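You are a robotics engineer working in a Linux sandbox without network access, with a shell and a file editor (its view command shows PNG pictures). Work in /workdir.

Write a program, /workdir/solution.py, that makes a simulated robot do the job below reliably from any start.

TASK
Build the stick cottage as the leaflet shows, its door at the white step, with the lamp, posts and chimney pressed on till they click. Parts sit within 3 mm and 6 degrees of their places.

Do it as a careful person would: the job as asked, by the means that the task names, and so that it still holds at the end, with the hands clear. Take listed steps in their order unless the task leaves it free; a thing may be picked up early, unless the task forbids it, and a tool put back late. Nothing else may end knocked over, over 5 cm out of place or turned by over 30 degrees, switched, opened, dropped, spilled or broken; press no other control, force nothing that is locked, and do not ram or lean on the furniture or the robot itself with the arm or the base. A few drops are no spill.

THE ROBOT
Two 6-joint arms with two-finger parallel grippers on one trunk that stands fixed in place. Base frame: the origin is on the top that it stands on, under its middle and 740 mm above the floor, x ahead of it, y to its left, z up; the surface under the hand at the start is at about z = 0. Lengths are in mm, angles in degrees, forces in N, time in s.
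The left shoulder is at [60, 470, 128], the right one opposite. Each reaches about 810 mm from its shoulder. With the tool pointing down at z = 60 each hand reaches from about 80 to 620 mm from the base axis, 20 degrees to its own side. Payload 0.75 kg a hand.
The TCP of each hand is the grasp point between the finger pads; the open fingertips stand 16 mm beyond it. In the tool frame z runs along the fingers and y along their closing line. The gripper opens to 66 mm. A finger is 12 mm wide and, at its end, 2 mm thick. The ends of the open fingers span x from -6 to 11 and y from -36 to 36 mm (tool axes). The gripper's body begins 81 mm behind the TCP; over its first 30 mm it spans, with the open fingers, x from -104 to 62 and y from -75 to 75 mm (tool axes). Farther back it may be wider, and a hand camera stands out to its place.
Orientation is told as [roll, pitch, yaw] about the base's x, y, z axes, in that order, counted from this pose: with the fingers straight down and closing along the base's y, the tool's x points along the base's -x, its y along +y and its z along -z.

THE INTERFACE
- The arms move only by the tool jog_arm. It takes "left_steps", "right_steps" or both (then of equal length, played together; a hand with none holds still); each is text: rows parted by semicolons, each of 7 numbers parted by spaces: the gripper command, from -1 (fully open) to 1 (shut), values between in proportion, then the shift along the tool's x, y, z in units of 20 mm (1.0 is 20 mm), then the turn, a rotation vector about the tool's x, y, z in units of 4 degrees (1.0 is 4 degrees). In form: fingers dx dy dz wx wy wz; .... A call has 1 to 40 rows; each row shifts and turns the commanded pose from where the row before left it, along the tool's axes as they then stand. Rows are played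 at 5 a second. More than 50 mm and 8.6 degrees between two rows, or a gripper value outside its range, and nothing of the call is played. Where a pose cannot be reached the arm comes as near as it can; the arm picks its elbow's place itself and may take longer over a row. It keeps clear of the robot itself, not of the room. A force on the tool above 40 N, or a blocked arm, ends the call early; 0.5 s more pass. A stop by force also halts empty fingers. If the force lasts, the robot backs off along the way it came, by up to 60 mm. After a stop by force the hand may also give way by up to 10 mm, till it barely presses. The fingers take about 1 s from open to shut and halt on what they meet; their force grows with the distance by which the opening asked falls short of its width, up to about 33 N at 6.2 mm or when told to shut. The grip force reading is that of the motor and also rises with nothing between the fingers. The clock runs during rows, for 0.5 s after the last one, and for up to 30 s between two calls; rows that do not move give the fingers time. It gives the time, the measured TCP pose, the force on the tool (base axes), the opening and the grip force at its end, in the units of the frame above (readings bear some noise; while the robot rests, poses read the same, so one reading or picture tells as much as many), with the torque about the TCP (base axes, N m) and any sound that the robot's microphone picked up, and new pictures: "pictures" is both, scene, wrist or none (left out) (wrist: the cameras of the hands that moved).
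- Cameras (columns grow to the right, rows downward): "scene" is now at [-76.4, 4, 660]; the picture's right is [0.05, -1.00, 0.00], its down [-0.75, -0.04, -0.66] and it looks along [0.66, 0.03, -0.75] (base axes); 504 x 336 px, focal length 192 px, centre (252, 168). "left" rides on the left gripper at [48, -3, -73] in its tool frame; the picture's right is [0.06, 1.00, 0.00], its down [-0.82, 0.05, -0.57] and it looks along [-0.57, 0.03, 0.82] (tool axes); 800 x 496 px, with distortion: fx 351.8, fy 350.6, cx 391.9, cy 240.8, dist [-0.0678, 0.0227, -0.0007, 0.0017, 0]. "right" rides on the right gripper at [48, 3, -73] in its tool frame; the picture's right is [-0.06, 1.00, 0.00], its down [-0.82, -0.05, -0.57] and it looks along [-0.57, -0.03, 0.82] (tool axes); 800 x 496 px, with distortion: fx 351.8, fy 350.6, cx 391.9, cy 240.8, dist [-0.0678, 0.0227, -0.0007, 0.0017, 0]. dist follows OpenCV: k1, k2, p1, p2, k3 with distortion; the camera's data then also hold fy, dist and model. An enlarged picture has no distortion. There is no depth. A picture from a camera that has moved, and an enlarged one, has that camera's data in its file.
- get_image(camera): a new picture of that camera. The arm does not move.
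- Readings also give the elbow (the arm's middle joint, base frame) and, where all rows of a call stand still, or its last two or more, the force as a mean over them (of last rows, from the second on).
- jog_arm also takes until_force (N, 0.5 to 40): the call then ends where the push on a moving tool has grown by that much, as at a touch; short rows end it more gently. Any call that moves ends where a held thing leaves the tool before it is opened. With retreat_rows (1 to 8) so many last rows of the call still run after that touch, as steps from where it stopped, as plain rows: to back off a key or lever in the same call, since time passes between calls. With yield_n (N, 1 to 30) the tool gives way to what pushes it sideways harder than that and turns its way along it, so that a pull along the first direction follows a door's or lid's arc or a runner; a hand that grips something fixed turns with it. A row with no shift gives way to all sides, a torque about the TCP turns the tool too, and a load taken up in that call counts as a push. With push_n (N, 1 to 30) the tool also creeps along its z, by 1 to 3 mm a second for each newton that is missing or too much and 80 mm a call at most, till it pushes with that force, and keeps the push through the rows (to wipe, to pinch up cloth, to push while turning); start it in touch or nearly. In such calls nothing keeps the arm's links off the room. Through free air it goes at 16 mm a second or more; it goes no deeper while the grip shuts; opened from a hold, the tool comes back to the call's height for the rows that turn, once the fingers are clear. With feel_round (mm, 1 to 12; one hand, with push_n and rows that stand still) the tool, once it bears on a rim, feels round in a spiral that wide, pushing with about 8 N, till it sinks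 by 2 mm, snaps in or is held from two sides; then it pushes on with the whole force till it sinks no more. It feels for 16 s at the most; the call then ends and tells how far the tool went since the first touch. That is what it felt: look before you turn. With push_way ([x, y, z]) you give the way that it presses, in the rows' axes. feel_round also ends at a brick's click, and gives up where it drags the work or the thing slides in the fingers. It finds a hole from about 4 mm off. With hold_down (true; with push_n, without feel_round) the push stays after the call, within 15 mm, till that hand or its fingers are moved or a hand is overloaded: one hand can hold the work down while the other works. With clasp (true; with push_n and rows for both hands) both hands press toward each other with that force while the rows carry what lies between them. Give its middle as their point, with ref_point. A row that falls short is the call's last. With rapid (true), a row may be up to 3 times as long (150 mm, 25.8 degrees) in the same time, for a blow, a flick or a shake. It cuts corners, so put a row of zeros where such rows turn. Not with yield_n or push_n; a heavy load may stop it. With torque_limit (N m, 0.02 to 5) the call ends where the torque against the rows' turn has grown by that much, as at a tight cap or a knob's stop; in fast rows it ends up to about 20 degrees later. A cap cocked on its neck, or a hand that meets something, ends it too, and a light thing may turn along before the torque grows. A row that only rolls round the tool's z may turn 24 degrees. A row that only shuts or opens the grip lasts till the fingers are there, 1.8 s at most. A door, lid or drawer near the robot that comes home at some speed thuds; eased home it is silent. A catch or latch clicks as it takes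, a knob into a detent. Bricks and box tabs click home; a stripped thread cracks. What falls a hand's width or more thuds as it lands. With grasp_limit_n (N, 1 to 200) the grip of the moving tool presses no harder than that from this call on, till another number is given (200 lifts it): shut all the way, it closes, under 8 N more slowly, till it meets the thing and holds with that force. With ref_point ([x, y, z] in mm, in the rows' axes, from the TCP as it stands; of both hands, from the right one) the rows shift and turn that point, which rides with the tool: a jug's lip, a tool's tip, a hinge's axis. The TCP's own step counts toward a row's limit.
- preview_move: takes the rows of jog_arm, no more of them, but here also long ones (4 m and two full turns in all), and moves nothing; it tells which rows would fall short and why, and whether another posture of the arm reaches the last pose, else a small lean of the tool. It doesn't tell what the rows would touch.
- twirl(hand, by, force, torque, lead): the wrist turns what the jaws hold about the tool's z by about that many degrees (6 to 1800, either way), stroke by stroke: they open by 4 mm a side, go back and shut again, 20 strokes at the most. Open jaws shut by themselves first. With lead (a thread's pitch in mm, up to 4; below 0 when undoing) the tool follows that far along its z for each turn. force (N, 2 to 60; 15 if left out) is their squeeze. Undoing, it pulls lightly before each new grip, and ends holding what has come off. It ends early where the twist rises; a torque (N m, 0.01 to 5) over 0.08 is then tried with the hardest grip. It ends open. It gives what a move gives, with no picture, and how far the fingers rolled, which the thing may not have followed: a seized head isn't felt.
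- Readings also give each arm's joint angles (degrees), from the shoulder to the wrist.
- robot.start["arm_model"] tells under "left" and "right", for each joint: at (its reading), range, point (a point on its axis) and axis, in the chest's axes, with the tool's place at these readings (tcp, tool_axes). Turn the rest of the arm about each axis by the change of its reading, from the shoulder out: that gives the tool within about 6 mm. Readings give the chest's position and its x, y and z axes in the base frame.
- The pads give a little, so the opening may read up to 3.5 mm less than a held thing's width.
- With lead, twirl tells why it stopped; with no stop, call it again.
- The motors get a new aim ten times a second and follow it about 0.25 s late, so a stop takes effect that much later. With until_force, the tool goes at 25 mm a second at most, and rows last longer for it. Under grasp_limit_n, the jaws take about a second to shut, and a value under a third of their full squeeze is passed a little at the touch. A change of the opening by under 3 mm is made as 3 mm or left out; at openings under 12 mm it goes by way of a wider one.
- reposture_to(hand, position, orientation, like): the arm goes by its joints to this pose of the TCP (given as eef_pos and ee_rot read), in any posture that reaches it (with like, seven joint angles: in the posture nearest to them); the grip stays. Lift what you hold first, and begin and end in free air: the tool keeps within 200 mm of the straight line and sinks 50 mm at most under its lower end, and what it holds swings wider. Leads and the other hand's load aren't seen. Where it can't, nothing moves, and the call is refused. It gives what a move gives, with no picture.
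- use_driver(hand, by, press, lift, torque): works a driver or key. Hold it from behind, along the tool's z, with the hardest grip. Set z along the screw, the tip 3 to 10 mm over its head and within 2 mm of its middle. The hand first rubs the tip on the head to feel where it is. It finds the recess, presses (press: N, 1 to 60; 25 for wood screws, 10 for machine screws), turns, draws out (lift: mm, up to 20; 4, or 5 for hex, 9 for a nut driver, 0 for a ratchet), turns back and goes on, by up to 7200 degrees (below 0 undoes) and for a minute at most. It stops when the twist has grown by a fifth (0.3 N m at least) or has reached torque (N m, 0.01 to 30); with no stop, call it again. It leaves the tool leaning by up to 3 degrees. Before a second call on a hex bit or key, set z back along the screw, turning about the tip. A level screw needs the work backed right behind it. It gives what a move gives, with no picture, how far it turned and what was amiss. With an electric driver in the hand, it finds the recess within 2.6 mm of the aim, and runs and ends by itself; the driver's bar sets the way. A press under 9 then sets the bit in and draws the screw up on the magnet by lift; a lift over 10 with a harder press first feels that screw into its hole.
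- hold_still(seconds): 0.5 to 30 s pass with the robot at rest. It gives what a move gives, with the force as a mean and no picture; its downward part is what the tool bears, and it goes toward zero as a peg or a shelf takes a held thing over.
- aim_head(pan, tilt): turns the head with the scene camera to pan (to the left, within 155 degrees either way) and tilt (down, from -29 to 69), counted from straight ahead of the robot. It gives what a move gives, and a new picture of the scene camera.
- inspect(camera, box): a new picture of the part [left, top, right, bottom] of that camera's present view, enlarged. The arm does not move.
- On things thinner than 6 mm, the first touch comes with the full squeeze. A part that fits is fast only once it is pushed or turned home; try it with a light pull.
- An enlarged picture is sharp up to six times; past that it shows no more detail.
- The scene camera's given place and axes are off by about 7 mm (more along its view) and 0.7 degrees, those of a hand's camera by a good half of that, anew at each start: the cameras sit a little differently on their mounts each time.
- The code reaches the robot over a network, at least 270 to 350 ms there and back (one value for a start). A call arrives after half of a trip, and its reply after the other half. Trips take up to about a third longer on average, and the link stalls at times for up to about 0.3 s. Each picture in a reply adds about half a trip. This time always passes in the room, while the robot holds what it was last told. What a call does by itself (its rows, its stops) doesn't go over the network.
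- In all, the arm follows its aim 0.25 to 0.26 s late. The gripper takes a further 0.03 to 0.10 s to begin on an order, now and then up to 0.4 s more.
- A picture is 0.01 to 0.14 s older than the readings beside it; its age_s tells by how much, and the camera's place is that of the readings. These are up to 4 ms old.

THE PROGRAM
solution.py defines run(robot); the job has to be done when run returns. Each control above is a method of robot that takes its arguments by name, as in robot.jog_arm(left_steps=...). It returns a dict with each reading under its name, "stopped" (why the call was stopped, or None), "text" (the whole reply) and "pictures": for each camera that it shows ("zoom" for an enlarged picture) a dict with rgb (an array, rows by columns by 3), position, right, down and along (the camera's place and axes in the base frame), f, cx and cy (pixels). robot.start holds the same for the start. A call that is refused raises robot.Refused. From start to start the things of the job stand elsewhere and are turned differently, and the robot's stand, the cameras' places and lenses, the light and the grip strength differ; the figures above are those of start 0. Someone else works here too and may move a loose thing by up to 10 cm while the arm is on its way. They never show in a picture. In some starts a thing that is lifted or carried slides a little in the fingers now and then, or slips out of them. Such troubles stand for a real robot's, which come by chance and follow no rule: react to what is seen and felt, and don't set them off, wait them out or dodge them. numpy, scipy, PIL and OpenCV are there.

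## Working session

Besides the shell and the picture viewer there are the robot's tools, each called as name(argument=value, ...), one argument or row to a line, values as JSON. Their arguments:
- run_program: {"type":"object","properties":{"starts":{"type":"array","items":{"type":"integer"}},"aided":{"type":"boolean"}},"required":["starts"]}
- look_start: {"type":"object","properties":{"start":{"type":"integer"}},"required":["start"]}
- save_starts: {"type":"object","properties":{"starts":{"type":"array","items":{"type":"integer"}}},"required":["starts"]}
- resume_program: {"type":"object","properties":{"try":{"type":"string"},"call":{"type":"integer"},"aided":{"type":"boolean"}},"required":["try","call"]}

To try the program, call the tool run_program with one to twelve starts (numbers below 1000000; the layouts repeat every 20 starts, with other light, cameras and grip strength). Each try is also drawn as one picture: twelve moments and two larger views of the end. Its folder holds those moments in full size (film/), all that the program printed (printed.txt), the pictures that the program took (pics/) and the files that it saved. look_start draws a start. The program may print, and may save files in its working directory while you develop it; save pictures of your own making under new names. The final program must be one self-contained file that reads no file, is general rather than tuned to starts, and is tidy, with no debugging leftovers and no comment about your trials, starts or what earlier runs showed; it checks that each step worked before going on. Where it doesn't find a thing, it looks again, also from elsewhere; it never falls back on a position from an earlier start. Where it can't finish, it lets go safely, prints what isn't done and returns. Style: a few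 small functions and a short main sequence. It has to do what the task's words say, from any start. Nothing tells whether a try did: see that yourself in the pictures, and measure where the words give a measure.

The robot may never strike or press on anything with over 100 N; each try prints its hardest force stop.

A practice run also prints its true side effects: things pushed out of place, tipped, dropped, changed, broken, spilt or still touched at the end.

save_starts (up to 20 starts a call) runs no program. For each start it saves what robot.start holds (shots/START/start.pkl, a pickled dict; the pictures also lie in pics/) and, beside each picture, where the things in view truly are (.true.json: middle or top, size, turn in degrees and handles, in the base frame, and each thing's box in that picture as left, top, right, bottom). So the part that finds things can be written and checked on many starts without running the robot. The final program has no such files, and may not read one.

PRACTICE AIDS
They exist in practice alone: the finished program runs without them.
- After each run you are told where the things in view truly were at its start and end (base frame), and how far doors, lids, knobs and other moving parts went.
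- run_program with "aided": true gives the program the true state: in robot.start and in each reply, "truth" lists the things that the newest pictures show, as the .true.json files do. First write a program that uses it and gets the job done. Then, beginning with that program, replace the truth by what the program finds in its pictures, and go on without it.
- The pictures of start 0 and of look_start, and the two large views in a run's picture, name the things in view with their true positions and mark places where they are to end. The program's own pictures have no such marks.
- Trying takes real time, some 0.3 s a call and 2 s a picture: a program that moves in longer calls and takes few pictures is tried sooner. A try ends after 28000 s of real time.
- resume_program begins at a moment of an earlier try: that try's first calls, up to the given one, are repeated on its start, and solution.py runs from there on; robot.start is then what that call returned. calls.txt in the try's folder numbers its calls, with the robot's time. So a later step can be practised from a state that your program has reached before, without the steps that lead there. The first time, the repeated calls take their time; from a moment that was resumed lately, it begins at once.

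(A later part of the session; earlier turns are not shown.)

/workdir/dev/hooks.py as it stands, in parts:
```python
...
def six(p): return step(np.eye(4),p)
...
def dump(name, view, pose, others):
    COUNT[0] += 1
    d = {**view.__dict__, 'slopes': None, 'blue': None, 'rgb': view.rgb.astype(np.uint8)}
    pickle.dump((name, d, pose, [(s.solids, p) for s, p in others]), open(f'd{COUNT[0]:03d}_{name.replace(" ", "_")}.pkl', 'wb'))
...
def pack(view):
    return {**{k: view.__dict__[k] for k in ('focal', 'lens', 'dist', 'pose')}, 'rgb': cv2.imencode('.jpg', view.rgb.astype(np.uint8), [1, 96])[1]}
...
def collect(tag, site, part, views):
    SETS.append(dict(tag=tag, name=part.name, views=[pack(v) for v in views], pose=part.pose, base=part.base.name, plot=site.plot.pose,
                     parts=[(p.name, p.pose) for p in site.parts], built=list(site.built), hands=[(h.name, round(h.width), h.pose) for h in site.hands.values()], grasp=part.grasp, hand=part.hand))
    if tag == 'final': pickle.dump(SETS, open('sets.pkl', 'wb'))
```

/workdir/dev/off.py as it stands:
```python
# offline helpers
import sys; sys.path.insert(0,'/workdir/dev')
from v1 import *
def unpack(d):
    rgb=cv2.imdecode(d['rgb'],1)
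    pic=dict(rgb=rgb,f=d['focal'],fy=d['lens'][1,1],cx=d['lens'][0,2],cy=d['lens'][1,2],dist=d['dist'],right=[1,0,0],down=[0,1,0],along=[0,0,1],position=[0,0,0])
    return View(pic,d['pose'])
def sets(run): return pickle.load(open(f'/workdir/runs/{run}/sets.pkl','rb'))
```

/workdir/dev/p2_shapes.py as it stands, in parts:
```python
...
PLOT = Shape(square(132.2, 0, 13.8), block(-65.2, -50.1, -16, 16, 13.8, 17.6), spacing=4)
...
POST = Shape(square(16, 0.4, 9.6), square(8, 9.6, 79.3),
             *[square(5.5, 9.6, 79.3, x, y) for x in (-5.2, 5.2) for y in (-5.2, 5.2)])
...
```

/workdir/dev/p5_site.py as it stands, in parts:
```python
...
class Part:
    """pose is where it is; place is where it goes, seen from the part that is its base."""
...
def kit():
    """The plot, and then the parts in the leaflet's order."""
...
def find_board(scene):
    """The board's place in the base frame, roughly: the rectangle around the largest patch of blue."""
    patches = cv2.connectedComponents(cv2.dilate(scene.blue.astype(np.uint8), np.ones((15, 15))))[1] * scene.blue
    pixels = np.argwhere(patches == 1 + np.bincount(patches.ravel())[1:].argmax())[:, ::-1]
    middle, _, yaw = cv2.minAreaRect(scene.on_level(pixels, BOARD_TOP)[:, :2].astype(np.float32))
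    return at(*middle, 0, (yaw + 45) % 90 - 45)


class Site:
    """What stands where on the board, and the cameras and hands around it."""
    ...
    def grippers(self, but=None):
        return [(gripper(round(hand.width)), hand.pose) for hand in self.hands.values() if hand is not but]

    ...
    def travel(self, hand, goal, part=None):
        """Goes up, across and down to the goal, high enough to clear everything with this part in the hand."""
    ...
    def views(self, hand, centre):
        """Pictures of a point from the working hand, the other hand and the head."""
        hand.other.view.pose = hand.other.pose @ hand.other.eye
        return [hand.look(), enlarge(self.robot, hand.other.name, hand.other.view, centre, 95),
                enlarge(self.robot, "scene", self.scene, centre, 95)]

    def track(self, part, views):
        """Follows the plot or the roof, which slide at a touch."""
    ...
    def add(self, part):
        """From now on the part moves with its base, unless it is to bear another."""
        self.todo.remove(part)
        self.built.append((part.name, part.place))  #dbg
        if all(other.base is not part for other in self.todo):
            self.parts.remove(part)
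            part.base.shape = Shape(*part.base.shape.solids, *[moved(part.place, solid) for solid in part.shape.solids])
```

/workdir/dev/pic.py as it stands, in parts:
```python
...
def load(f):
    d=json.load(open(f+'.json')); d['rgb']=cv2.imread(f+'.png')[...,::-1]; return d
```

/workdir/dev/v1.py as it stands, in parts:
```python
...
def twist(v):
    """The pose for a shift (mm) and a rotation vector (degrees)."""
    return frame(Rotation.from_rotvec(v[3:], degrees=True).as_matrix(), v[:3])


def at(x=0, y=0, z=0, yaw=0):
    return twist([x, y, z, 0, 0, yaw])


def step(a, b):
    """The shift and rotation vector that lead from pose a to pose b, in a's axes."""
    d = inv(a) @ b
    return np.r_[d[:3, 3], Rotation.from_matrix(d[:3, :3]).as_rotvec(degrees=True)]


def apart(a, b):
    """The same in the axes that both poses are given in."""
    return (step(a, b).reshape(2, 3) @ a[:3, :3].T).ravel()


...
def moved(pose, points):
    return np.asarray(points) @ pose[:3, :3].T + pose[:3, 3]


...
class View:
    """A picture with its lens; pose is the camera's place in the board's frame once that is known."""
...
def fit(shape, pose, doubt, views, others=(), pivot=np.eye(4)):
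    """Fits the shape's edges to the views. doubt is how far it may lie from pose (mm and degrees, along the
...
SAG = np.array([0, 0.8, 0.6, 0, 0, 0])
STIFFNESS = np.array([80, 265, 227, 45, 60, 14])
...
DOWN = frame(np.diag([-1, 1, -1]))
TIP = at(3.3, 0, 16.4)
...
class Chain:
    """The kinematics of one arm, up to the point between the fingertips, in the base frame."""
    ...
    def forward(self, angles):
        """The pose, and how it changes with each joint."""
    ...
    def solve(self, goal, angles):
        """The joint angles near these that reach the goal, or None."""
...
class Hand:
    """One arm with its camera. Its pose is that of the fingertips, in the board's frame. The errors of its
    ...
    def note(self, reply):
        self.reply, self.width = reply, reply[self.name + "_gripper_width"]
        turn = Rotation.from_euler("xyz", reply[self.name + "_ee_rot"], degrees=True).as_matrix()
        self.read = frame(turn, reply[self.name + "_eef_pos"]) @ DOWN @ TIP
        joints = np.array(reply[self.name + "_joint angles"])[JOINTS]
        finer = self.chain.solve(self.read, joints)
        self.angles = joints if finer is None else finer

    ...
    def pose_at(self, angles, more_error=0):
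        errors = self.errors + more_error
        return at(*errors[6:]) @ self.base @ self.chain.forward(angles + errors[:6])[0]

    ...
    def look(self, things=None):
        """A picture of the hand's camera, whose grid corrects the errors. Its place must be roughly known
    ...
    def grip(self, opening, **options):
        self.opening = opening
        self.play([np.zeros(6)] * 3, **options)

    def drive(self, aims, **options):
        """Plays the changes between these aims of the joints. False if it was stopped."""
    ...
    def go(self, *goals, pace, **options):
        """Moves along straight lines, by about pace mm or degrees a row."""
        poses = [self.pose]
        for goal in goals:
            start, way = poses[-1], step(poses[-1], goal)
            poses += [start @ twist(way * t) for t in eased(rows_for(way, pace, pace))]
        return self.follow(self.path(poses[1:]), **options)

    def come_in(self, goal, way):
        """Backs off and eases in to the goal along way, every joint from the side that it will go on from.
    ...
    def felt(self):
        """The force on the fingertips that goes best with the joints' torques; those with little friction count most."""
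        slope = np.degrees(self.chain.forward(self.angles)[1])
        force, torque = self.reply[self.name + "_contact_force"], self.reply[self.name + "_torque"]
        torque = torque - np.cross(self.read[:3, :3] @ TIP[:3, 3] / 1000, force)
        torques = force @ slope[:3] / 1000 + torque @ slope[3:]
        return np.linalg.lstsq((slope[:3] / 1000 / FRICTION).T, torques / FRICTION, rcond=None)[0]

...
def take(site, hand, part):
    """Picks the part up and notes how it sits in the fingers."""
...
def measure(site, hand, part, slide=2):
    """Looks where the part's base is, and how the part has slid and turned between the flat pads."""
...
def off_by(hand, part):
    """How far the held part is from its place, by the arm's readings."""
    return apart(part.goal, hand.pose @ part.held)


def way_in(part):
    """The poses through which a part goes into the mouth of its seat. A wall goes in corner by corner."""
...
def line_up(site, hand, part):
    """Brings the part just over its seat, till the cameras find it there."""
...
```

```bash
cd /workdir && cat >> dev/hooks.py <<'E'
def unpack(d):
    pic = dict(rgb=cv2.imdecode(d['rgb'], 1), f=d['focal'], fy=d['lens'][1, 1], cx=d['lens'][0, 2], cy=d['lens'][1, 2], dist=d['dist'], right=[1, 0, 0], down=[0, 1, 0], along=[0, 0, 1], position=[0, 0, 0])
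    return View(pic, d['pose'])
def save_state(site, tag):
    t = site.robot.hold_still(seconds=0.5)['time']
    print('  STATE', tag, t)
    pickle.dump(dict(time=t, parts={p.name: (p.pose, p.place, p.grasp, p.held) for p in site.parts}, built=list(site.built), scene=pack(site.scene),
                     hands={n: {k: getattr(h, k) for k in ('errors', 'doubt', 'eye', 'base', 'heading', 'opening', 'clicks', 'chain', 'name')} | {'chain': h.chain.__dict__} for n, h in site.hands.items()}),
                open(f'state_{tag.replace(" ", "_")}.pkl', 'wb'))
def load_state(robot, d):
    site = Site.__new__(Site); site.robot, site.parts, site.built = robot, kit(), []
    site.plot, *site.todo = site.parts
    for p in site.parts:
        if p.name in d['parts']: p.pose, p.place, p.grasp, p.held = d['parts'][p.name]
    for name, place in d['built']:
        p = next(p for p in site.todo if p.name == name); p.place = place; site.add(p)
    site.scene, site.hands, reply = unpack(d['scene']), {}, robot.hold_still(seconds=0.5)
    for n, v in d['hands'].items():
        h = site.hands[n] = Hand.__new__(Hand); h.__dict__.update(v); h.robot = robot
        h.chain = Chain.__new__(Chain); h.chain.__dict__.update(v['chain']); h.note(reply)
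    site.hands['left'].other, site.hands['right'].other = site.hands['right'], site.hands['left']
    for h in site.hands.values(): h.look()
    return site
def torques(h):
    slope = np.degrees(h.chain.forward(h.angles)[1])
    force, torque = h.reply[h.name + "_contact_force"], h.reply[h.name + "_torque"]
    torque = torque - np.cross(h.read[:3, :3] @ TIP[:3, 3] / 1000, force)
    return force @ slope[:3] / 1000 + torque @ slope[3:]
E
sed -i '/^def unpack/,/^    return View/d' dev/off.py
cat > dev/r1.py <<'E'


def from_sets(robot, start, run):
    st = pickle.load(open(f'/workdir/shots/{start}/start.pkl', 'rb')); s = pickle.load(open(f'/workdir/runs/{run}/sets.pkl', 'rb'))[-1]
    class Old: pass
    old = Old(); old.start = st
    scene = View(st['pictures']['scene']); board = find_board(scene); scene.pose = inv(board) @ scene.read
    reply = robot.hold_still(seconds=0.5); hands = {}
    for n, _, pose in s['hands']:
        h = Hand(old, n, inv(board)); h.note(reply)
        for _ in range(3):
            slope = np.array([apart(h.pose, h.pose_at(h.angles, 0.01 * u)) for u in np.eye(9)]).T / 0.01
            gain = h.doubt @ slope.T @ inv(slope @ h.doubt @ slope.T + np.eye(6) * 0.01)
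            h.errors = h.errors + gain @ apart(h.pose, pose)
        h.doubt = h.doubt - gain @ slope @ h.doubt + np.eye(9) * 0.01
        h.opening = 66 if h.width > 60 else 18
        hands[n] = {k: getattr(h, k) for k in ('errors', 'doubt', 'eye', 'base', 'heading', 'opening', 'clicks', 'name')} | {'chain': h.chain.__dict__}
    scene.pose = s['views'][2]['pose']
    K = {p.name: p for p in kit()}
    parts = {n: (at(*p[:2, 3], {'plot': 19, 'roof': 94}.get(n, 19), six(p)[5]), K[n].place, None, None) for n, p in s['parts']}
    return load_state(robot, dict(parts=parts, built=s['built'] + [('roof', K['roof'].place)], scene=pack(scene), hands=hands))

def tell(tag, h):
    print('   ', tag, 'tau', torques(h), 'F', h.reply[h.name + '_contact_force'], 'T', h.reply[h.name + '_torque'], 'felt', h.felt(), 'head', h.heading, 'q', h.angles)

def run(robot):
    site = from_sets(robot, START, f'028_start{START}')
    part = site.todo[0]; hand = site.hands[part.hand]
    site.track(part.base, site.views(hand, part.base.pose[:3, 3] + [0, 0, 30]))
    take(site, hand, part)
    site.travel(hand, at(z=30) @ way_in(part)[0] @ inv(part.held), part)
    for d in ([0, 0, 5], [0, 0, -5], [5, 0, 0], [-5, 0, 0], [0, 5, 0], [0, -5, 0]):
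        hand.go(at(*d) @ hand.pose, pace=2); tell(str(d), hand)
    line_up(site, hand, part)
    tell('lined', hand)
    save_state(site, 'lined')
    collect('final', site, part, [])
E
echo "START = 4" > dev/n.py; ./mk r1.py n.py
```

```text
(no output)
```

resume_program(
  try="028_start4",
  call=380,
  aided=true,
)

```text
start 4: the program ran to its end; ended at 760 s after 32 calls; force stops 0; side effects: ct chimney is still touched; picture: runs/029_start4/film.png
truly, at the start (base frame, mm): cottage plot middle [364.0, 80.0, 29.0], turned -90.0 degrees; plain wall middle [426.0, 385.0, 54.0], turned 0.0 degrees; window wall middle [309.0, 325.0, 54.0], turned 0.0 degrees; window wall middle [426.0, -235.0, 54.0], turned 0.0 degrees; door wall middle [309.0, -235.0, 54.0], turned 0.0 degrees; cottage roof middle [409.0, -115.0, 50.0], turned -90.0 degrees; battery puck lamp middle [274.0, -70.0, 32.0], turned -90.0 degrees; grooved post middle [319.0, 205.0, 59.0], turned -90.0 degrees; grooved post middle [409.0, 205.0, 59.0], turned -90.0 degrees; grooved post middle [319.0, 260.0, 59.0], turned -90.0 degrees; grooved post middle [409.0, 260.0, 59.0], turned -90.0 degrees; chimney stack middle [274.0, -155.0, 34.0], turned -90.0 degrees; blue craft board middle [364.0, 80.0, 16.0], turned -90.0 degrees; stick cottage leaflet middle [638.0, -18.0, 133.0], turned -89.0 degrees
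truly, at the end (base frame, mm): cottage plot middle [347.0, 69.0, 29.0], turned -84.0 degrees; window wall middle [343.0, 114.0, 68.0], turned 6.0 degrees; window wall middle [352.0, 24.0, 68.0], turned 6.0 degrees; door wall middle [303.0, 64.0, 68.0], turned 96.0 degrees; cottage roof middle [347.0, 68.0, 125.0], turned -84.0 degrees; battery puck lamp middle [347.0, 69.0, 46.0], turned -83.0 degrees; grooved post middle [307.0, 20.0, 63.0], turned -86.0 degrees; grooved post middle [397.0, 29.0, 63.0], turned -84.0 degrees; grooved post middle [298.0, 109.0, 63.0], turned -84.0 degrees; grooved post middle [387.0, 118.0, 63.0], turned -84.0 degrees; chimney stack middle [349.0, 37.0, 174.0], turned -86.0 degrees; blue craft board middle [364.0, 80.0, 16.0], turned -90.0 degrees; stick cottage leaflet middle [638.0, -18.0, 133.0], turned -89.0 degrees
     plot roof [-16.93 -12.11   5.68] 1 0.83
===== chimney lean 25 t 710.2
  seen [-0.29 -0.17  0.14  0.43 -0.05  0.43] 0.91 0.0
  seen [ 0.06  0.16 -0.08  0.39  0.11 -0.15] 0.78 0.0
  at grasp [ 0.08 -0.8  -0.19  0.07  0.44  0.05]
  held [ 0.05 -0.33  0.15  1.34 -0.28 -0.01] 0.81 w 17.4
    [0, 0, 5] tau [ 0.54  1.48  3.18 -0.08  3.04 -0.07] F [-8.3, -12.4, -5.0] T [0.11, -0.04, 0.05] felt [ -7.55 -11.04  -4.34] head [ 1.  1. -1. -1.  1.  1.] q [ 54.65  39.55  34.98  14.13  90.28 -37.44]
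    [0, 0, -5] tau [-0.75 -1.84 -3.34 -0.   -3.    0.1 ] F [8.3, 11.9, 5.5] T [-0.13, 0.0, -0.1] felt [ 7.75 10.59  4.59] head [ 1. -1.  1. -1. -1. -1.] q [ 54.63  39.51  35.37  14.28  89.56 -38.02]
    [5, 0, 0] tau [ 0.72  2.37  3.58 -0.13  3.03  0.01] F [-8.5, -11.7, -6.3] T [0.05, -0.07, -0.04] felt [ -7.54 -10.47  -6.08] head [-1.  1. -1.  1.  1. -1.] q [ 54.33  40.74  33.55  14.32  90.68 -38.05]
    [-5, 0, 0] tau [-1.36 -1.38 -3.52 -0.12 -3.48 -0.1 ] F [10.9, 13.4, 5.0] T [-0.04, 0.07, 0.14] felt [ 9.63 12.05  4.86] head [ 1. -1.  1. -1. -1.  1.] q [ 54.49  39.71  35.44  14.58  89.54 -38.04]
    [0, 5, 0] tau [ 0.51  2.34  3.57 -0.16  3.1  -0.11] F [-8.1, -12.4, -6.3] T [0.1, -0.05, 0.09] felt [ -7.4  -11.03  -5.73] head [ 1.  1. -1. -1.  1.  1.] q [ 54.84  41.22  32.81  14.13  90.88 -37.23]
    [0, -5, 0] tau [ 0.14 -0.91 -2.6   0.28 -2.63  0.09] F [6.2, 11.3, 3.5] T [-0.03, 0.03, -0.08] felt [ 5.71 10.31  3.17] head [-1. -1.  1.  1. -1. -1.] q [ 54.71  39.02  36.68  14.27  88.62 -37.97]
   by reading [-0.17  0.19 -1.47  0.03 -0.41 -0.03]
     plot roof [-17.23 -12.07   5.62] 1 0.74
     held change [-0.66  0.2  -0.29 -1.58  1.    1.33] 0.62
   by sight   [ 0.31  0.19 -0.98  1.7  -1.26 -1.52]
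   by reading [ 0.05  0.28 -0.36  0.75 -0.23 -0.42]
     plot roof [-17.19 -12.03   5.68] 1 0.76
     held change [ 0.04 -0.11  0.14  0.02 -0.06 -0.04] 0.65
   by sight   [ 0.15  0.42 -0.36  0.75 -0.16 -0.38]
    lined tau [-0.76 -0.77 -3.27  0.06 -3.01  0.08] F [8.6, 12.4, 2.9] T [-0.06, 0.03, -0.07] felt [ 7.88 11.15  2.75] head [ 1. -1.  1.  1. -1. -1.] q [ 54.87  35.77  48.1   14.52  79.84 -39.5 ]
  STATE lined 759.7
```

```bash
cd /workdir && tail -3 runs/029_start4/calls.txt; ls runs/029_start4; cat > dev/r2.py <<'E'


_play = Hand.play
def play(self, steps, **o):
    for s in steps: self.cmd = self.cmd @ twist(s)
    _play(self, steps, **o)
Hand.play = play
def slack(h): return np.array([0.3, 0.0013 * h.radius, 0.33, 0.15, 0.2, 0.33])
def sync(h): h.cmd = h.chain.forward(h.angles + slack(h) * h.heading - SAG)[0] @ inv(TIP)
def lag(h): return h.chain.solve(h.cmd @ TIP, h.angles) + SAG - h.angles
def bend(h): return np.degrees(np.degrees(h.chain.forward(h.angles)[1][:3]) / 1000 / STIFFNESS)
def tell(tag, h, part):
    print('   ', tag, 'off', off_by(h, part), 'lag', lag(h), 'F', h.reply[h.name + '_contact_force'], 'T', h.reply[h.name + '_torque'])
def resume(robot, path):
    site = load_state(robot, pickle.load(open(path, 'rb')))
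    for h in site.hands.values(): sync(h)
    part = site.todo[0]
    return site, site.hands[part.hand], part
def bear(h, force, lead=0):
    want = np.array(force) @ bend(h)
    want = want + lead * slack(h) * np.sign(np.array([0, 0, -1]) @ bend(h)) * [0, 1, 1, 0, 0, 0]
    h.drive(h.angles + np.linspace(lag(h), want, 3))
E
cat > dev/n.py <<'E'
def run(robot):
    site, hand, part = resume(robot, '/workdir/runs/029_start4/state_lined.pkl')
    print(bend(hand))
    tell('start', hand, part)
    measure(site, hand, part)
    for k in range(6):
        first, *rest = way_in(part)
        off = at(z=first[2, 3] - part.pose[2, 3]) @ part.pose @ inv(first)
        hand.go(*[off @ pose @ inv(part.held) for pose in rest], pace=2.5)
        tell('in', hand, part)
        if off_by(hand, part)[2] < 5: break
        for f in (2, 4, 6):
            bear(hand, [0, 0, -f], 1); tell(f'hang {f}', hand, part)
        measure(site, hand, part, slide=0.2); tell('seen', hand, part)
        if off_by(hand, part)[2] < 5: break
        bear(hand, [0, 0, 0], 0)
        hand.go(at(z=8) @ hand.pose, pace=4)
        line_up(site, hand, part); tell('lined', hand, part)
    measure(site, hand, part, slide=0.2); tell('seen', hand, part)
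    save_state(site, 'in')
    for f in range(2, 27, 2):
        bear(hand, [0, 0, -f], 1); tell(f'press {f}', hand, part)
        if f in (10, 18, 26):
            h, r, e = part.held, part.base.pose, hand.errors
            measure(site, hand, part, slide=0.2); print('       really', apart(part.goal, part.pose), 'roof moved', apart(r, part.base.pose))
            part.held, part.base.pose, hand.errors = h, r, e
    for f in range(22, -1, -4):
        bear(hand, [0, 0, -f], -1); tell(f'ease {f}', hand, part)
    collect('final', site, part, [])
E
./mk r2.py n.py
```

```text
410 757.4 s inspect
411 757.8 s inspect
412 759.7 s hold_still
calls.txt
film
film.png
k001_chimney.jpg
k002_chimney.jpg
pics
printed.txt
sets.pkl
solution.py
state_lined.pkl
```

resume_program(
  try="029_start4",
  call=412,
  aided=true,
)

```text
start 4: the program ran to its end; ended at 806 s after 39 calls; force stops 0; side effects: ct chimney is still touched; picture: runs/030_start4/film.png
truly, at the start (base frame, mm): cottage plot middle [364.0, 80.0, 29.0], turned -90.0 degrees; plain wall middle [426.0, 385.0, 54.0], turned 0.0 degrees; window wall middle [309.0, 325.0, 54.0], turned 0.0 degrees; window wall middle [426.0, -235.0, 54.0], turned 0.0 degrees; door wall middle [309.0, -235.0, 54.0], turned 0.0 degrees; cottage roof middle [409.0, -115.0, 50.0], turned -90.0 degrees; battery puck lamp middle [274.0, -70.0, 32.0], turned -90.0 degrees; grooved post middle [319.0, 205.0, 59.0], turned -90.0 degrees; grooved post middle [409.0, 205.0, 59.0], turned -90.0 degrees; grooved post middle [319.0, 260.0, 59.0], turned -90.0 degrees; grooved post middle [409.0, 260.0, 59.0], turned -90.0 degrees; chimney stack middle [274.0, -155.0, 34.0], turned -90.0 degrees; blue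 craft board middle [364.0, 80.0, 16.0], turned -90.0 degrees; stick cottage leaflet middle [638.0, -18.0, 133.0], turned -89.0 degrees
truly, at the end (base frame, mm): cottage plot middle [347.0, 67.0, 29.0], turned -85.0 degrees; window wall middle [343.0, 112.0, 68.0], turned 5.0 degrees; window wall middle [351.0, 21.0, 68.0], turned 5.0 degrees; door wall middle [302.0, 62.0, 68.0], turned 95.0 degrees; cottage roof middle [346.0, 65.0, 125.0], turned -85.0 degrees; battery puck lamp middle [347.0, 67.0, 46.0], turned -83.0 degrees; grooved post middle [306.0, 18.0, 63.0], turned -86.0 degrees; grooved post middle [396.0, 26.0, 63.0], turned -84.0 degrees; grooved post middle [298.0, 108.0, 63.0], turned -84.0 degrees; grooved post middle [387.0, 116.0, 63.0], turned -84.0 degrees; chimney stack middle [348.0, 34.0, 161.0], turned -86.0 degrees; blue craft board middle [364.0, 80.0, 16.0], turned -90.0 degrees; stick cottage leaflet middle [638.0, -18.0, 133.0], turned -89.0 degrees
2   0.83 -0.74 -0.95 -1.14] roof moved [-0.35 -0.12  0.    0.   -0.   -0.3 ]
      !! 781.2 None ['heard: snap'] w 17.4
    press 12 off [-0.87  0.32 -0.37 -0.43 -0.74 -0.7 ] lag [-0.02  2.32  1.1  -0.72  0.99  0.02] F [5.0, 6.1, 17.8] T [0.14, 0.17, 0.05]
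    press 14 off [-1.01  0.29 -0.44 -0.23 -0.82 -0.85] lag [-0.01  2.8   1.03 -0.96  1.3  -0.02] F [4.6, 7.5, 19.7] T [-0.08, 0.08, 0.03]
    press 16 off [-0.96  0.32 -0.42 -0.13 -0.9  -0.89] lag [-0.01  2.89  1.53 -1.04  1.17  0.02] F [-2.3, -3.1, 15.6] T [0.34, 0.04, 0.06]
    press 18 off [-1.    0.29 -0.48  0.07 -0.98 -1.04] lag [ 0.    3.28  1.44 -1.22  1.53 -0.02] F [6.3, 7.7, 24.4] T [0.05, 0.16, 0.12]
     plot roof [-17.69 -12.54   5.19] 1 0.77
     held change [ 0.17 -0.64  0.48 -0.97 -0.01 -0.68] 0.8
       really [ 0.01 -0.01 -0.08 -0.91 -1.08 -1.33] roof moved [-0.43 -0.34 -0.    0.   -0.   -0.42]
    press 20 off [-1.06  0.28 -0.58  0.08 -1.07 -1.08] lag [-0.04  3.34  2.01 -1.22  1.3  -0.04] F [5.3, 8.7, 25.7] T [0.09, 0.15, -0.08]
    press 22 off [-1.11  0.12 -0.66  0.18 -1.16 -1.13] lag [-0.    3.7   1.97 -1.43  1.6   0.04] F [6.6, 10.3, 29.0] T [0.11, 0.17, 0.05]
    press 24 off [-1.11  0.12 -0.66  0.18 -1.16 -1.13] lag [-0.    3.76  2.53 -1.56  1.41 -0.  ] F [-1.3, -1.8, 24.6] T [0.4, -0.01, -0.09]
    press 26 off [-1.11 -0.29 -0.66  0.18 -1.16 -1.13] lag [ 0.03  4.1   2.56 -1.7   1.58  0.04] F [-3.2, -3.7, 23.7] T [0.53, -0.08, -0.08]
     plot roof [-18.   -13.15   5.15] 1 0.77
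     held change [ 0.07 -0.7   0.67 -1.14  0.23 -0.35] 0.81
       really [ 0.04  0.04 -0.09 -0.99 -1.01 -1.06] roof moved [-0.74 -0.96 -0.    0.   -0.   -0.47]
      !! 798.0 None ['heard: pop, pop'] w 17.4
    ease 22 off [-1.22 -1.47 -0.58 -0.02 -1.17 -1.22] lag [ 0.    2.14  1.51 -1.27  1.19 -0.13] F [4.1, 7.3, 15.7] T [0.33, 0.07, 0.01]
    ease 18 off [-1.37 -1.94 -0.8  -0.2  -1.36 -1.3 ] lag [-0.1   1.59  1.16 -0.84  1.1  -0.17] F [4.5, 6.7, 14.0] T [0.34, 0.11, -0.03]
    ease 14 off [-1.67 -2.58 -0.81 -0.3  -1.36 -1.29] lag [-0.01  1.1   0.79 -0.81  0.79 -0.02] F [2.2, 2.8, 7.9] T [0.28, 0.0, -0.09]
    ease 10 off [-1.55 -2.81 -0.82 -0.4  -1.46 -1.33] lag [-0.03  0.51  0.58 -0.47  0.56 -0.08] F [5.5, 8.7, 8.2] T [0.02, 0.16, 0.08]
    ease 6 off [-1.78 -3.01 -0.82 -0.4  -1.37 -1.29] lag [ 0.02  0.01  0.19 -0.46  0.29  0.05] F [1.4, 0.4, 0.6] T [0.23, -0.03, -0.02]
    ease 2 off [-1.54 -2.78 -0.5  -0.3  -1.45 -1.43] lag [-0.01 -0.43 -0.24 -0.08  0.3  -0.11] F [6.7, 10.6, 3.8] T [-0.03, 0.2, 0.09]
```

```bash
cd /workdir && head -32 runs/030_start4/printed.txt; tail -2 runs/030_start4/printed.txt
```

```text
[[-0.36  0.   -0.02 -0.22 -0.12 -0.01]
 [ 0.21  0.01 -0.04  0.15 -0.16 -0.  ]
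 [ 0.   -0.13 -0.09  0.07 -0.05  0.  ]]
    start off [-0.82 -0.34 13.89 -0.67  0.08  0.47] lag [ 0.3  -0.76  0.33  0.15 -0.2  -0.33] F [4.7, 7.1, 0.5] T [0.01, -0.06, -0.1]
     plot roof [-17.05 -12.04   5.75] 1 0.77
     held change [ 0.42  0.29 -0.36  0.55 -0.71 -0.57] 0.65
    in off [-0.61  0.36  1.04 -0.09 -0.59 -0.21] lag [ 0.26 -0.82  0.27  0.2  -0.05 -0.39] F [8.5, 12.6, 3.1] T [-0.16, 0.03, -0.05]
     plot roof [-17.26 -12.2    5.61] 1 0.76
     held change [ 0.01 -0.33  0.24 -0.71  0.19 -0.46] 0.74
    seen off [-0.23  0.19  1.26 -0.84 -0.48 -0.55] lag [ 0.26 -0.82  0.27  0.2  -0.05 -0.39] F [8.5, 12.6, 3.1] T [-0.16, 0.03, -0.05]
  STATE in 769.7
    press 2 off [-1.1   0.1   1.16 -0.84 -0.58 -0.4 ] lag [-0.08  1.2   0.16 -0.09  0.3   0.14] F [-0.3, -0.3, 5.5] T [-0.04, -0.03, -0.02]
    press 4 off [-0.97  0.16  0.99 -0.64 -0.57 -0.51] lag [ 0.04  1.42  0.32 -0.39  0.59  0.03] F [-2.0, -2.8, 6.5] T [0.2, -0.01, 0.01]
    press 6 off [-1.08  0.26  0.89 -0.64 -0.57 -0.51] lag [-0.02  1.5   0.86 -0.39  0.35 -0.01] F [3.0, 5.0, 11.6] T [-0.05, 0.03, -0.04]
    press 8 off [-1.07  0.3   0.81 -0.54 -0.56 -0.61] lag [ 0.01  1.86  0.83 -0.57  0.65 -0.04] F [2.5, 3.5, 12.5] T [0.07, -0.07, -0.04]
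    press 10 off [-1.02  0.33  0.73 -0.44 -0.65 -0.66] lag [-0.01  2.15  0.95 -0.65  0.84  0.03] F [4.2, 5.7, 15.8] T [0.01, 0.09, 0.02]
     plot roof [-17.61 -12.31   5.31] 1 0.78
     held change [ 0.26 -0.3   0.23 -0.32 -0.26 -0.77] 0.82
       really [-0.1   0.2   0.83 -0.74 -0.95 -1.14] roof moved [-0.35 -0.12  0.    0.   -0.   -0.3 ]
      !! 781.2 None ['heard: snap'] w 17.4
    press 12 off [-0.87  0.32 -0.37 -0.43 -0.74 -0.7 ] lag [-0.02  2.32  1.1  -0.72  0.99  0.02] F [5.0, 6.1, 17.8] T [0.14, 0.17, 0.05]
    press 14 off [-1.01  0.29 -0.44 -0.23 -0.82 -0.85] lag [-0.01  2.8   1.03 -0.96  1.3  -0.02] F [4.6, 7.5, 19.7] T [-0.08, 0.08, 0.03]
    press 16 off [-0.96  0.32 -0.42 -0.13 -0.9  -0.89] lag [-0.01  2.89  1.53 -1.04  1.17  0.02] F [-2.3, -3.1, 15.6] T [0.34, 0.04, 0.06]
    press 18 off [-1.    0.29 -0.48  0.07 -0.98 -1.04] lag [ 0.    3.28  1.44 -1.22  1.53 -0.02] F [6.3, 7.7, 24.4] T [0.05, 0.16, 0.12]
     plot roof [-17.69 -12.54   5.19] 1 0.77
     held change [ 0.17 -0.64  0.48 -0.97 -0.01 -0.68] 0.8
       really [ 0.01 -0.01 -0.08 -0.91 -1.08 -1.33] roof moved [-0.43 -0.34 -0.    0.   -0.   -0.42]
    press 20 off [-1.06  0.28 -0.58  0.08 -1.07 -1.08] lag [-0.04  3.34  2.01 -1.22  1.3  -0.04] F [5.3, 8.7, 25.7] T [0.09, 0.15, -0.08]
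    press 22 off [-1.11  0.12 -0.66  0.18 -1.16 -1.13] lag [-0.    3.7   1.97 -1.43  1.6   0.04] F [6.6, 10.3, 29.0] T [0.11, 0.17, 0.05]
    press 24 off [-1.11  0.12 -0.66  0.18 -1.16 -1.13] lag [-0.    3.76  2.53 -1.56  1.41 -0.  ] F [-1.3, -1.8, 24.6] T [0.4, -0.01, -0.09]
    press 26 off [-1.11 -0.29 -0.66  0.18 -1.16 -1.13] lag [ 0.03  4.1   2.56 -1.7   1.58  0.04] F [-3.2, -3.7, 23.7] T [0.53, -0.08, -0.08]
     plot roof [-18.   -13.15   5.15] 1 0.77
    ease 6 off [-1.78 -3.01 -0.82 -0.4  -1.37 -1.29] lag [ 0.02  0.01  0.19 -0.46  0.29  0.05] F [1.4, 0.4, 0.6] T [0.23, -0.03, -0.02]
    ease 2 off [-1.54 -2.78 -0.5  -0.3  -1.45 -1.43] lag [-0.01 -0.43 -0.24 -0.08  0.3  -0.11] F [6.7, 10.6, 3.8] T [-0.03, 0.2, 0.09]
```

```bash
cd /workdir && awk '$2>768 && $2<772' runs/030_start4/calls.txt; cat >> dev/r2.py <<'E'
def bend(h, point=None):
    pose, slope = h.chain.forward(h.angles + h.errors[:6])
    lever = np.zeros(3) if point is None else pose[:3, :3] @ point
    J = slope[:3] + np.cross(slope[3:].T, lever).T
    return (at(*h.errors[6:]) @ h.base)[:3, :3] @ np.degrees(np.degrees(J) / 1000 / STIFFNESS)
def bear(h, force, point, rows=2):
    want = np.array(force) @ bend(h, point)
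    change = want - getattr(h, 'load', np.zeros(6)); h.load = want
    h.lead = np.clip(getattr(h, 'lead', slack(h) * h.heading) + 4 * change, -slack(h), slack(h))
    h.drive(h.angles + np.linspace(lag(h), want + h.lead, rows + 1))
E
cat > dev/n.py <<'E'
def run(robot):
    site, hand, part = resume(robot, '/workdir/runs/030_start4/state_in.pkl')
    point = moved(part.held, [0, 0, 9])
    print(hand.errors); print(bend(hand, point))
    tell('start', hand, part)
    for f in range(2, 27, 2):
        bear(hand, [0, 0, -f], point); tell(f'press {f}', hand, part)
        if hand.clicks: break
    for f in (8,):
        bear(hand, [0, 0, -f], point); tell(f'ease {f}', hand, part)
    for a in (1, 2, 3, 4, 5):
        for d in ((0, 1), (0, -1), (1, 0), (-1, 0)):
            bear(hand, [a * d[0], a * d[1], -8], point); tell(f'side {a} {d}', hand, part)
            hand.note(robot.hold_still(seconds=2)); print('       later', off_by(hand, part)[:3], [l for l in hand.reply['text'].split('\n') if 'heard' in l])
            bear(hand, [0, 0, -8], point); print('       back', off_by(hand, part)[:3])
    collect('final', site, part, [])
E
./mk r2.py n.py
```

```text
423 769.7 s hold_still
424 771.3 s jog_arm
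```

resume_program(
  try="030_start4",
  call=423,
  aided=true,
)

```text
start 4: the program ran to its end; ended at 896 s after 65 calls; force stops 0; side effects: ct chimney is still touched; picture: runs/031_start4/film.png
truly, at the start (base frame, mm): cottage plot middle [364.0, 80.0, 29.0], turned -90.0 degrees; plain wall middle [426.0, 385.0, 54.0], turned 0.0 degrees; window wall middle [309.0, 325.0, 54.0], turned 0.0 degrees; window wall middle [426.0, -235.0, 54.0], turned 0.0 degrees; door wall middle [309.0, -235.0, 54.0], turned 0.0 degrees; cottage roof middle [409.0, -115.0, 50.0], turned -90.0 degrees; battery puck lamp middle [274.0, -70.0, 32.0], turned -90.0 degrees; grooved post middle [319.0, 205.0, 59.0], turned -90.0 degrees; grooved post middle [409.0, 205.0, 59.0], turned -90.0 degrees; grooved post middle [319.0, 260.0, 59.0], turned -90.0 degrees; grooved post middle [409.0, 260.0, 59.0], turned -90.0 degrees; chimney stack middle [274.0, -155.0, 34.0], turned -90.0 degrees; blue craft board middle [364.0, 80.0, 16.0], turned -90.0 degrees; stick cottage leaflet middle [638.0, -18.0, 133.0], turned -89.0 degrees
truly, at the end (base frame, mm): cottage plot middle [345.0, 66.0, 29.0], turned -84.0 degrees; window wall middle [341.0, 111.0, 68.0], turned 6.0 degrees; window wall middle [349.0, 21.0, 68.0], turned 6.0 degrees; door wall middle [300.0, 62.0, 68.0], turned 95.0 degrees; cottage roof middle [344.0, 65.0, 125.0], turned -84.0 degrees; battery puck lamp middle [345.0, 66.0, 46.0], turned -83.0 degrees; grooved post middle [304.0, 17.0, 63.0], turned -84.0 degrees; grooved post middle [395.0, 26.0, 63.0], turned -84.0 degrees; grooved post middle [296.0, 107.0, 63.0], turned -85.0 degrees; grooved post middle [385.0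, 116.0, 63.0], turned -84.0 degrees; chimney stack middle [347.0, 34.0, 160.0], turned -83.0 degrees; blue craft board middle [364.0, 80.0, 16.0], turned -90.0 degrees; stick cottage leaflet middle [638.0, -18.0, 133.0], turned -89.0 degrees
0.16] F [-2.2, -5.0, 8.1] T [-0.1, 0.08, -0.04]
       later [-1.74  0.24  0.4 ] []
       back [-1.67  0.34  0.09]
    side 3 (0, -1) off [-1.67 -0.74 -0.04 -0.68 -0.51  1.54] lag [-0.91  1.72  1.09 -1.05  0.96  0.05] F [1.2, 5.2, 12.7] T [0.26, 0.02, -0.15]
       later [-1.71 -1.04  0.25] []
       back [-1.81 -0.8   0.47]
    side 3 (1, 0) off [-1.12 -0.5   0.37 -0.57 -0.61  1.8 ] lag [-1.38  1.65  0.5  -1.28 -0.13 -0.17] F [-6.3, -3.1, 8.5] T [0.13, 0.13, -0.12]
       later [-0.77 -0.6   0.28] []
       back [-1.01 -1.    0.37]
    side 3 (-1, 0) off [-2.12 -1.51  0.35 -0.61 -0.15  1.69] lag [ 1.45  1.68  1.11 -0.09  0.79  0.27] F [2.7, -0.4, 10.0] T [0.27, -0.14, -0.04]
       later [-2.52 -1.51  0.34] []
       back [-2.43 -1.24  0.23]
    side 4 (0, 1) off [-1.88 -0.06  0.37 -0.5  -0.23  1.75] lag [ 1.14  1.65  0.45  0.11 -0.2  -0.1 ] F [-3.1, -9.0, 6.8] T [0.0, 0.03, 0.05]
       later [-1.95  0.14  0.37] []
       back [-2.01  0.17  0.07]
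      !! 855.6 None ['heard: snap, pop'] w 17.4
    side 4 (0, -1) off [-1.65 -2.81 -0.69 -0.82 -0.07  1.63] lag [-1.01  1.89  0.7  -1.14  1.13  0.08] F [3.3, 7.8, 13.8] T [0.31, 0.07, -0.02]
       later [-1.44 -3.21 -0.69] []
       back [-1.44 -2.77 -0.58]
    side 4 (1, 0) off [ 1.15 -1.91 -0.73 -0.49 -0.41  1.37] lag [-1.66  1.6   0.47 -1.4   0.14 -0.5 ] F [-2.4, 3.2, 10.1] T [0.03, 0.37, -0.09]
       later [ 1.91 -1.88 -0.61] []
       back [ 0.88 -2.52 -0.74]
    side 4 (-1, 0) off [-0.65 -3.02 -0.75 -0.53  0.04  1.46] lag [1.73 1.81 0.86 0.21 1.14 0.42] F [9.2, 6.1, 13.8] T [0.03, -0.23, 0.03]
       later [-1.32 -2.78 -0.85] []
       back [-0.98 -2.48 -0.95]
    side 5 (0, 1) off [-0.83 -0.52 -0.69 -0.03  0.08  1.55] lag [ 1.33  1.67  0.35  0.08 -0.18 -0.11] F [-2.7, -8.2, 6.8] T [-0.19, 0.05, -0.07]
       later [-1.33  0.23 -0.77] []
       back [-1.37 -0.52 -0.89]
    side 5 (0, -1) off [-0.83 -3.86 -0.85 -0.35  0.32  1.57] lag [-1.13  1.91  0.78 -1.48  1.16  0.08] F [-2.9, 2.4, 10.8] T [0.38, -0.1, -0.08]
       later [-0.94 -4.73 -0.77] []
       back [-1.   -3.25 -0.74]
    side 5 (1, 0) off [ 1.79 -2.79 -0.79 -0.12 -0.12  1.37] lag [-1.97  1.63  0.4  -1.67 -0.04 -0.38] F [-4.2, 1.2, 10.0] T [-0.08, 0.41, -0.02]
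       later [ 2.45 -2.76 -0.88] []
       back [ 0.55 -2.79 -1.  ]
    side 5 (-1, 0) off [-1.72 -2.84 -0.81 -0.06  0.34  1.56] lag [2.05 1.81 0.85 0.26 1.29 0.45] F [9.2, 6.4, 14.1] T [-0.1, -0.25, -0.01]
       later [-4.38 -2.99 -0.84] ['heard: pop']
       back [-3.62 -2.56 -1.13]
```

```bash
cd /workdir && cut -c1-150 runs/031_start4/printed.txt
```

```text
[ -0.55   0.16   0.16   1.09  -2.87  -2.05 -23.76  -1.09   0.82]
[[-0.36  0.   -0.03 -0.21 -0.13 -0.03]
 [ 0.21  0.   -0.04  0.15 -0.15 -0.  ]
 [ 0.   -0.13 -0.09  0.07 -0.06 -0.  ]]
    start off [-0.75  0.09  1.69 -0.85 -0.5  -0.55] lag [ 0.3  -0.76  0.33  0.15 -0.2  -0.33] F [7.4, 10.6, 1.7] T [-0.09, 0.02, -0.07]
      !! 774.0 None ['heard: pop'] w 17.4
    press 2 off [-1.56 -0.68  1.06 -1.05 -0.52 -0.35] lag [ 0.25  0.62  0.26 -0.2   0.27 -0.18] F [-2.1, -2.4, 2.1] T [0.2, -0.06, -0.08]
    ease 8 off [-1.65 -0.69  0.76 -1.05 -0.52 -0.35] lag [ 0.29  1.79  0.97 -0.68  0.75 -0.32] F [2.5, 3.7, 13.5] T [0.05, -0.09, -0.12]
    side 1 (0, 1) off [-1.7  -0.34  0.87 -0.95 -0.62 -0.1 ] lag [ 0.51  1.78  0.86 -0.3   0.2  -0.04] F [0.1, -0.6, 10.9] T [-0.09, 0.01, -0.08]
       later [-1.8   0.09  0.89] []
       back [-1.89 -0.24  0.77]
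    side 1 (0, -1) off [-1.78 -0.65  0.57 -0.95 -0.64  0.2 ] lag [-0.48  1.81  0.92 -0.85  0.91 -0.25] F [4.7, 9.1, 15.4] T [-0.06, 0.04, -0.05]
       later [-1.82 -0.85  0.56] []
       back [-1.78 -0.75  0.66]
    side 1 (1, 0) off [-1.22 -0.24  0.52 -0.64 -0.91  0.36] lag [-0.65  1.97  0.31 -0.94  0.77 -0.08] F [2.3, 5.4, 14.0] T [-0.02, 0.17, -0.07]
       later [-0.48 -0.04  0.62] []
       back [-0.71 -0.11  0.63]
    side 1 (-1, 0) off [-1.8  -0.44  0.5  -0.65 -0.73  0.44] lag [ 0.63  1.77  1.01 -0.25  0.63 -0.07] F [-1.5, -4.9, 8.4] T [0.16, -0.15, -0.14]
       later [-2.04 -0.64  0.6 ] []
       back [-1.94 -0.54  0.5 ]
    side 2 (0, 1) off [-1.88 -0.23  0.59 -0.66 -0.56  0.72] lag [ 0.75  1.6   0.87 -0.21 -0.27 -0.13] F [-5.7, -8.7, 7.8] T [0.05, -0.11, -0.06]
       later [-1.98  0.07  0.59] []
       back [-2.02 -0.13  0.48]
    side 2 (0, -1) off [-2.   -0.64  0.27 -0.67 -0.48  0.95] lag [-0.67  1.76  0.98 -1.07  1.    0.09] F [4.2, 9.6, 15.7] T [-0.05, 0.0, -0.05]
       later [-2.   -0.84  0.28] []
       back [-1.88 -0.37  0.4 ]
    side 2 (1, 0) off [-1.34  0.04  0.4  -0.47 -0.57  1.2 ] lag [-1.    1.57  0.82 -1.14 -0.14 -0.13] F [-7.1, -6.0, 7.1] T [0.07, 0.17, -0.01]
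       later [-0.79  0.03  0.51] []
       back [-1.04 -0.5   0.49]
    side 2 (-1, 0) off [-1.68 -1.04  0.37 -0.68 -0.5   1.25] lag [1.01 1.78 0.9  0.01 0.84 0.2 ] F [0.7, -1.6, 8.5] T [0.22, -0.19, -0.01]
       later [-2.02 -1.14  0.36] []
       back [-1.93 -0.98  0.25]
    side 3 (0, 1) off [-1.74 -0.2   0.38 -0.57 -0.58  1.3 ] lag [ 0.89  1.87  0.09  0.05  0.2  -0.16] F [-2.2, -5.0, 8.1] T [-0.1, 0.08, -0.04]
       later [-1.74  0.24  0.4 ] []
       back [-1.67  0.34  0.09]
    side 3 (0, -1) off [-1.67 -0.74 -0.04 -0.68 -0.51  1.54] lag [-0.91  1.72  1.09 -1.05  0.96  0.05] F [1.2, 5.2, 12.7] T [0.26, 0.02, -0.15]
       later [-1.71 -1.04  0.25] []
       back [-1.81 -0.8   0.47]
    side 3 (1, 0) off [-1.12 -0.5   0.37 -0.57 -0.61  1.8 ] lag [-1.38  1.65  0.5  -1.28 -0.13 -0.17] F [-6.3, -3.1, 8.5] T [0.13, 0.13, -0.12]
       later [-0.77 -0.6   0.28] []
       back [-1.01 -1.    0.37]
    side 3 (-1, 0) off [-2.12 -1.51  0.35 -0.61 -0.15  1.69] lag [ 1.45  1.68  1.11 -0.09  0.79  0.27] F [2.7, -0.4, 10.0] T [0.27, -0.14, -0.04]
       later [-2.52 -1.51  0.34] []
       back [-2.43 -1.24  0.23]
    side 4 (0, 1) off [-1.88 -0.06  0.37 -0.5  -0.23  1.75] lag [ 1.14  1.65  0.45  0.11 -0.2  -0.1 ] F [-3.1, -9.0, 6.8] T [0.0, 0.03, 0.05]
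       later [-1.95  0.14  0.37] []
       back [-2.01  0.17  0.07]
      !! 855.6 None ['heard: snap, pop'] w 17.4
    side 4 (0, -1) off [-1.65 -2.81 -0.69 -0.82 -0.07  1.63] lag [-1.01  1.89  0.7  -1.14  1.13  0.08] F [3.3, 7.8, 13.8] T [0.31, 0.07, -0.02]
       later [-1.44 -3.21 -0.69] []
       back [-1.44 -2.77 -0.58]
    side 4 (1, 0) off [ 1.15 -1.91 -0.73 -0.49 -0.41  1.37] lag [-1.66  1.6   0.47 -1.4   0.14 -0.5 ] F [-2.4, 3.2, 10.1] T [0.03, 0.37, -0.09]
       later [ 1.91 -1.88 -0.61] []
       back [ 0.88 -2.52 -0.74]
    side 4 (-1, 0) off [-0.65 -3.02 -0.75 -0.53  0.04  1.46] lag [1.73 1.81 0.86 0.21 1.14 0.42] F [9.2, 6.1, 13.8] T [0.03, -0.23, 0.03]
       later [-1.32 -2.78 -0.85] []
       back [-0.98 -2.48 -0.95]
    side 5 (0, 1) off [-0.83 -0.52 -0.69 -0.03  0.08  1.55] lag [ 1.33  1.67  0.35  0.08 -0.18 -0.11] F [-2.7, -8.2, 6.8] T [-0.19, 0.05, -0.07]
       later [-1.33  0.23 -0.77] []
       back [-1.37 -0.52 -0.89]
    side 5 (0, -1) off [-0.83 -3.86 -0.85 -0.35  0.32  1.57] lag [-1.13  1.91  0.78 -1.48  1.16  0.08] F [-2.9, 2.4, 10.8] T [0.38, -0.1, -0.08]
       later [-0.94 -4.73 -0.77] []
       back [-1.   -3.25 -0.74]
    side 5 (1, 0) off [ 1.79 -2.79 -0.79 -0.12 -0.12  1.37] lag [-1.97  1.63  0.4  -1.67 -0.04 -0.38] F [-4.2, 1.2, 10.0] T [-0.08, 0.41, -0.02]
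       later [ 2.45 -2.76 -0.88] []
       back [ 0.55 -2.79 -1.  ]
    side 5 (-1, 0) off [-1.72 -2.84 -0.81 -0.06  0.34  1.56] lag [2.05 1.81 0.85 0.26 1.29 0.45] F [9.2, 6.4, 14.1] T [-0.1, -0.25, -0.01]
       later [-4.38 -2.99 -0.84] ['heard: pop']
       back [-3.62 -2.56 -1.13]
```

```bash
cd /workdir && grep "=====" runs/028_start15/printed.txt; awk '$2>157 && $2<163' runs/028_start15/calls.txt; sed -n '/^def from_sets/,/^    return load_state/p' dev/r1.py | sed 's/def from_sets(robot, start, run):/def from_sets(robot, start, run, name):/; s/; s = pickle.load(open(f.\/workdir\/runs\/{run}\/sets.pkl., .rb.))\[-1\]/; s = [s for s in pickle.load(open(f"\/workdir\/runs\/{run}\/sets.pkl", "rb")) if s["name"] == name][-1]/; s/\[(.roof., K\[.roof.\].place)\]/[(name, K[name].place)]/; s/else 18/else round(h.width)/' >> dev/r2.py; tail -22 dev/r2.py
cat > dev/n.py <<'E'
def run(robot):
    site = from_sets(robot, 15, '028_start15', 'back right post')
    hand = site.hands['left']
    for h in site.hands.values(): sync(h)
    top = lambda: site.plot.pose @ at(45, -45, 84)
    bare = Part('bare', site.plot.kind, None, (0, 0)); 
    def see(tag):
        views = site.views(hand, top()[:3, 3] - [0, 0, 40]); o = site.grippers()
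        site.plot.pose = fit(PLOT, site.plot.pose, [2, 2, .01, .01, .01, 1], views, o + [(POST, top() @ at(z=-80))])[0]
        p, sh = fit(POST, top() @ at(z=-80), [.5, .5, 1, 2, 2, 2], views, o + [(PLOT, site.plot.pose)])
        T = [(t['centre'], t['yaw'], t['tilt']) for t in robot.get_image(camera='scene')['truth'] if 'post' in t['name'] and t['centre'][2] > 61]
        print(tag, 'post', step(top() @ at(z=-80), p), round(sh, 2), 'plot', six(site.plot.pose)[[0, 1, 5]], 'hand', hand.pose[:3, 3], T)
    yaw = six(hand.pose @ inv(DOWN))[5]; yaw = 90 * round(yaw / 90)
    see('start')
    hand.grip(0)
    for k in range(3):
        hand.come_in(top() @ at(z=5, yaw=yaw) @ DOWN, (0, 0, -1)); hand.look()
    print(apart(top(), hand.pose)); sync(hand)
    hand.go(at(z=top()[2, 3] - hand.pose[2, 3]) @ hand.pose, pace=2)
    for fz, d in ((4, (0, 1)), (10, (1, 0))):
        bear(hand, [0, 0, -fz], None); see(f'fz {fz}')
        for a in np.arange(1, 8):
            bear(hand, [a * d[0], a * d[1], -fz], None); see(f'  side {a}')
            if hand.clicks < 0: break
        for a in np.arange(a - 1, -2, -1):
            bear(hand, [a * d[0], a * d[1], -fz], None); see(f'  back {a}')
        for f in range(fz, 25, 2):
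            if hand.clicks >= 0: break
            bear(hand, [0, 0, -f], None); see(f'  press {f}')
E
./mk r2.py n.py
```

```text
===== lamp lean 0 t 17.4
===== back right post lean 10 t 92.8
===== front right post lean 0 t 158.9
===== back left post lean 0 t 231.8
===== front left post lean 0 t 300.3
===== plain wall lean 0 t 365.8
===== left window wall lean 0 t 438.6
===== right window wall lean 0 t 519.0
===== door wall lean 0 t 600.7
===== roof lean 0 t 673.3
===== chimney lean 0 t 730.1
85 158.9 s jog_arm
86 159.3 s get_image
87 159.9 s inspect
88 160.5 s inspect
89 162.9 s jog_arm
    change = want - getattr(h, 'load', np.zeros(6)); h.load = want
    h.lead = np.clip(getattr(h, 'lead', slack(h) * h.heading) + 4 * change, -slack(h), slack(h))
    h.drive(h.angles + np.linspace(lag(h), want + h.lead, rows + 1))
def from_sets(robot, start, run, name):
    st = pickle.load(open(f'/workdir/shots/{start}/start.pkl', 'rb')); s = [s for s in pickle.load(open(f"/workdir/runs/{run}/sets.pkl", "rb")) if s["name"] == name][-1]
    class Old: pass
    old = Old(); old.start = st
    scene = View(st['pictures']['scene']); board = find_board(scene); scene.pose = inv(board) @ scene.read
    reply = robot.hold_still(seconds=0.5); hands = {}
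    for n, _, pose in s['hands']:
        h = Hand(old, n, inv(board)); h.note(reply)
        for _ in range(3):
            slope = np.array([apart(h.pose, h.pose_at(h.angles, 0.01 * u)) for u in np.eye(9)]).T / 0.01
            gain = h.doubt @ slope.T @ inv(slope @ h.doubt @ slope.T + np.eye(6) * 0.01)
            h.errors = h.errors + gain @ apart(h.pose, pose)
        h.doubt = h.doubt - gain @ slope @ h.doubt + np.eye(9) * 0.01
        h.opening = 66 if h.width > 60 else round(h.width)
        hands[n] = {k: getattr(h, k) for k in ('errors', 'doubt', 'eye', 'base', 'heading', 'opening', 'clicks', 'name')} | {'chain': h.chain.__dict__}
    scene.pose = s['views'][2]['pose']
    K = {p.name: p for p in kit()}
    parts = {n: (at(*p[:2, 3], {'plot': 19, 'roof': 94}.get(n, 19), six(p)[5]), K[n].place, None, None) for n, p in s['parts']}
    return load_state(robot, dict(parts=parts, built=s['built'] + [(name, K[name].place)], scene=pack(scene), hands=hands))
```

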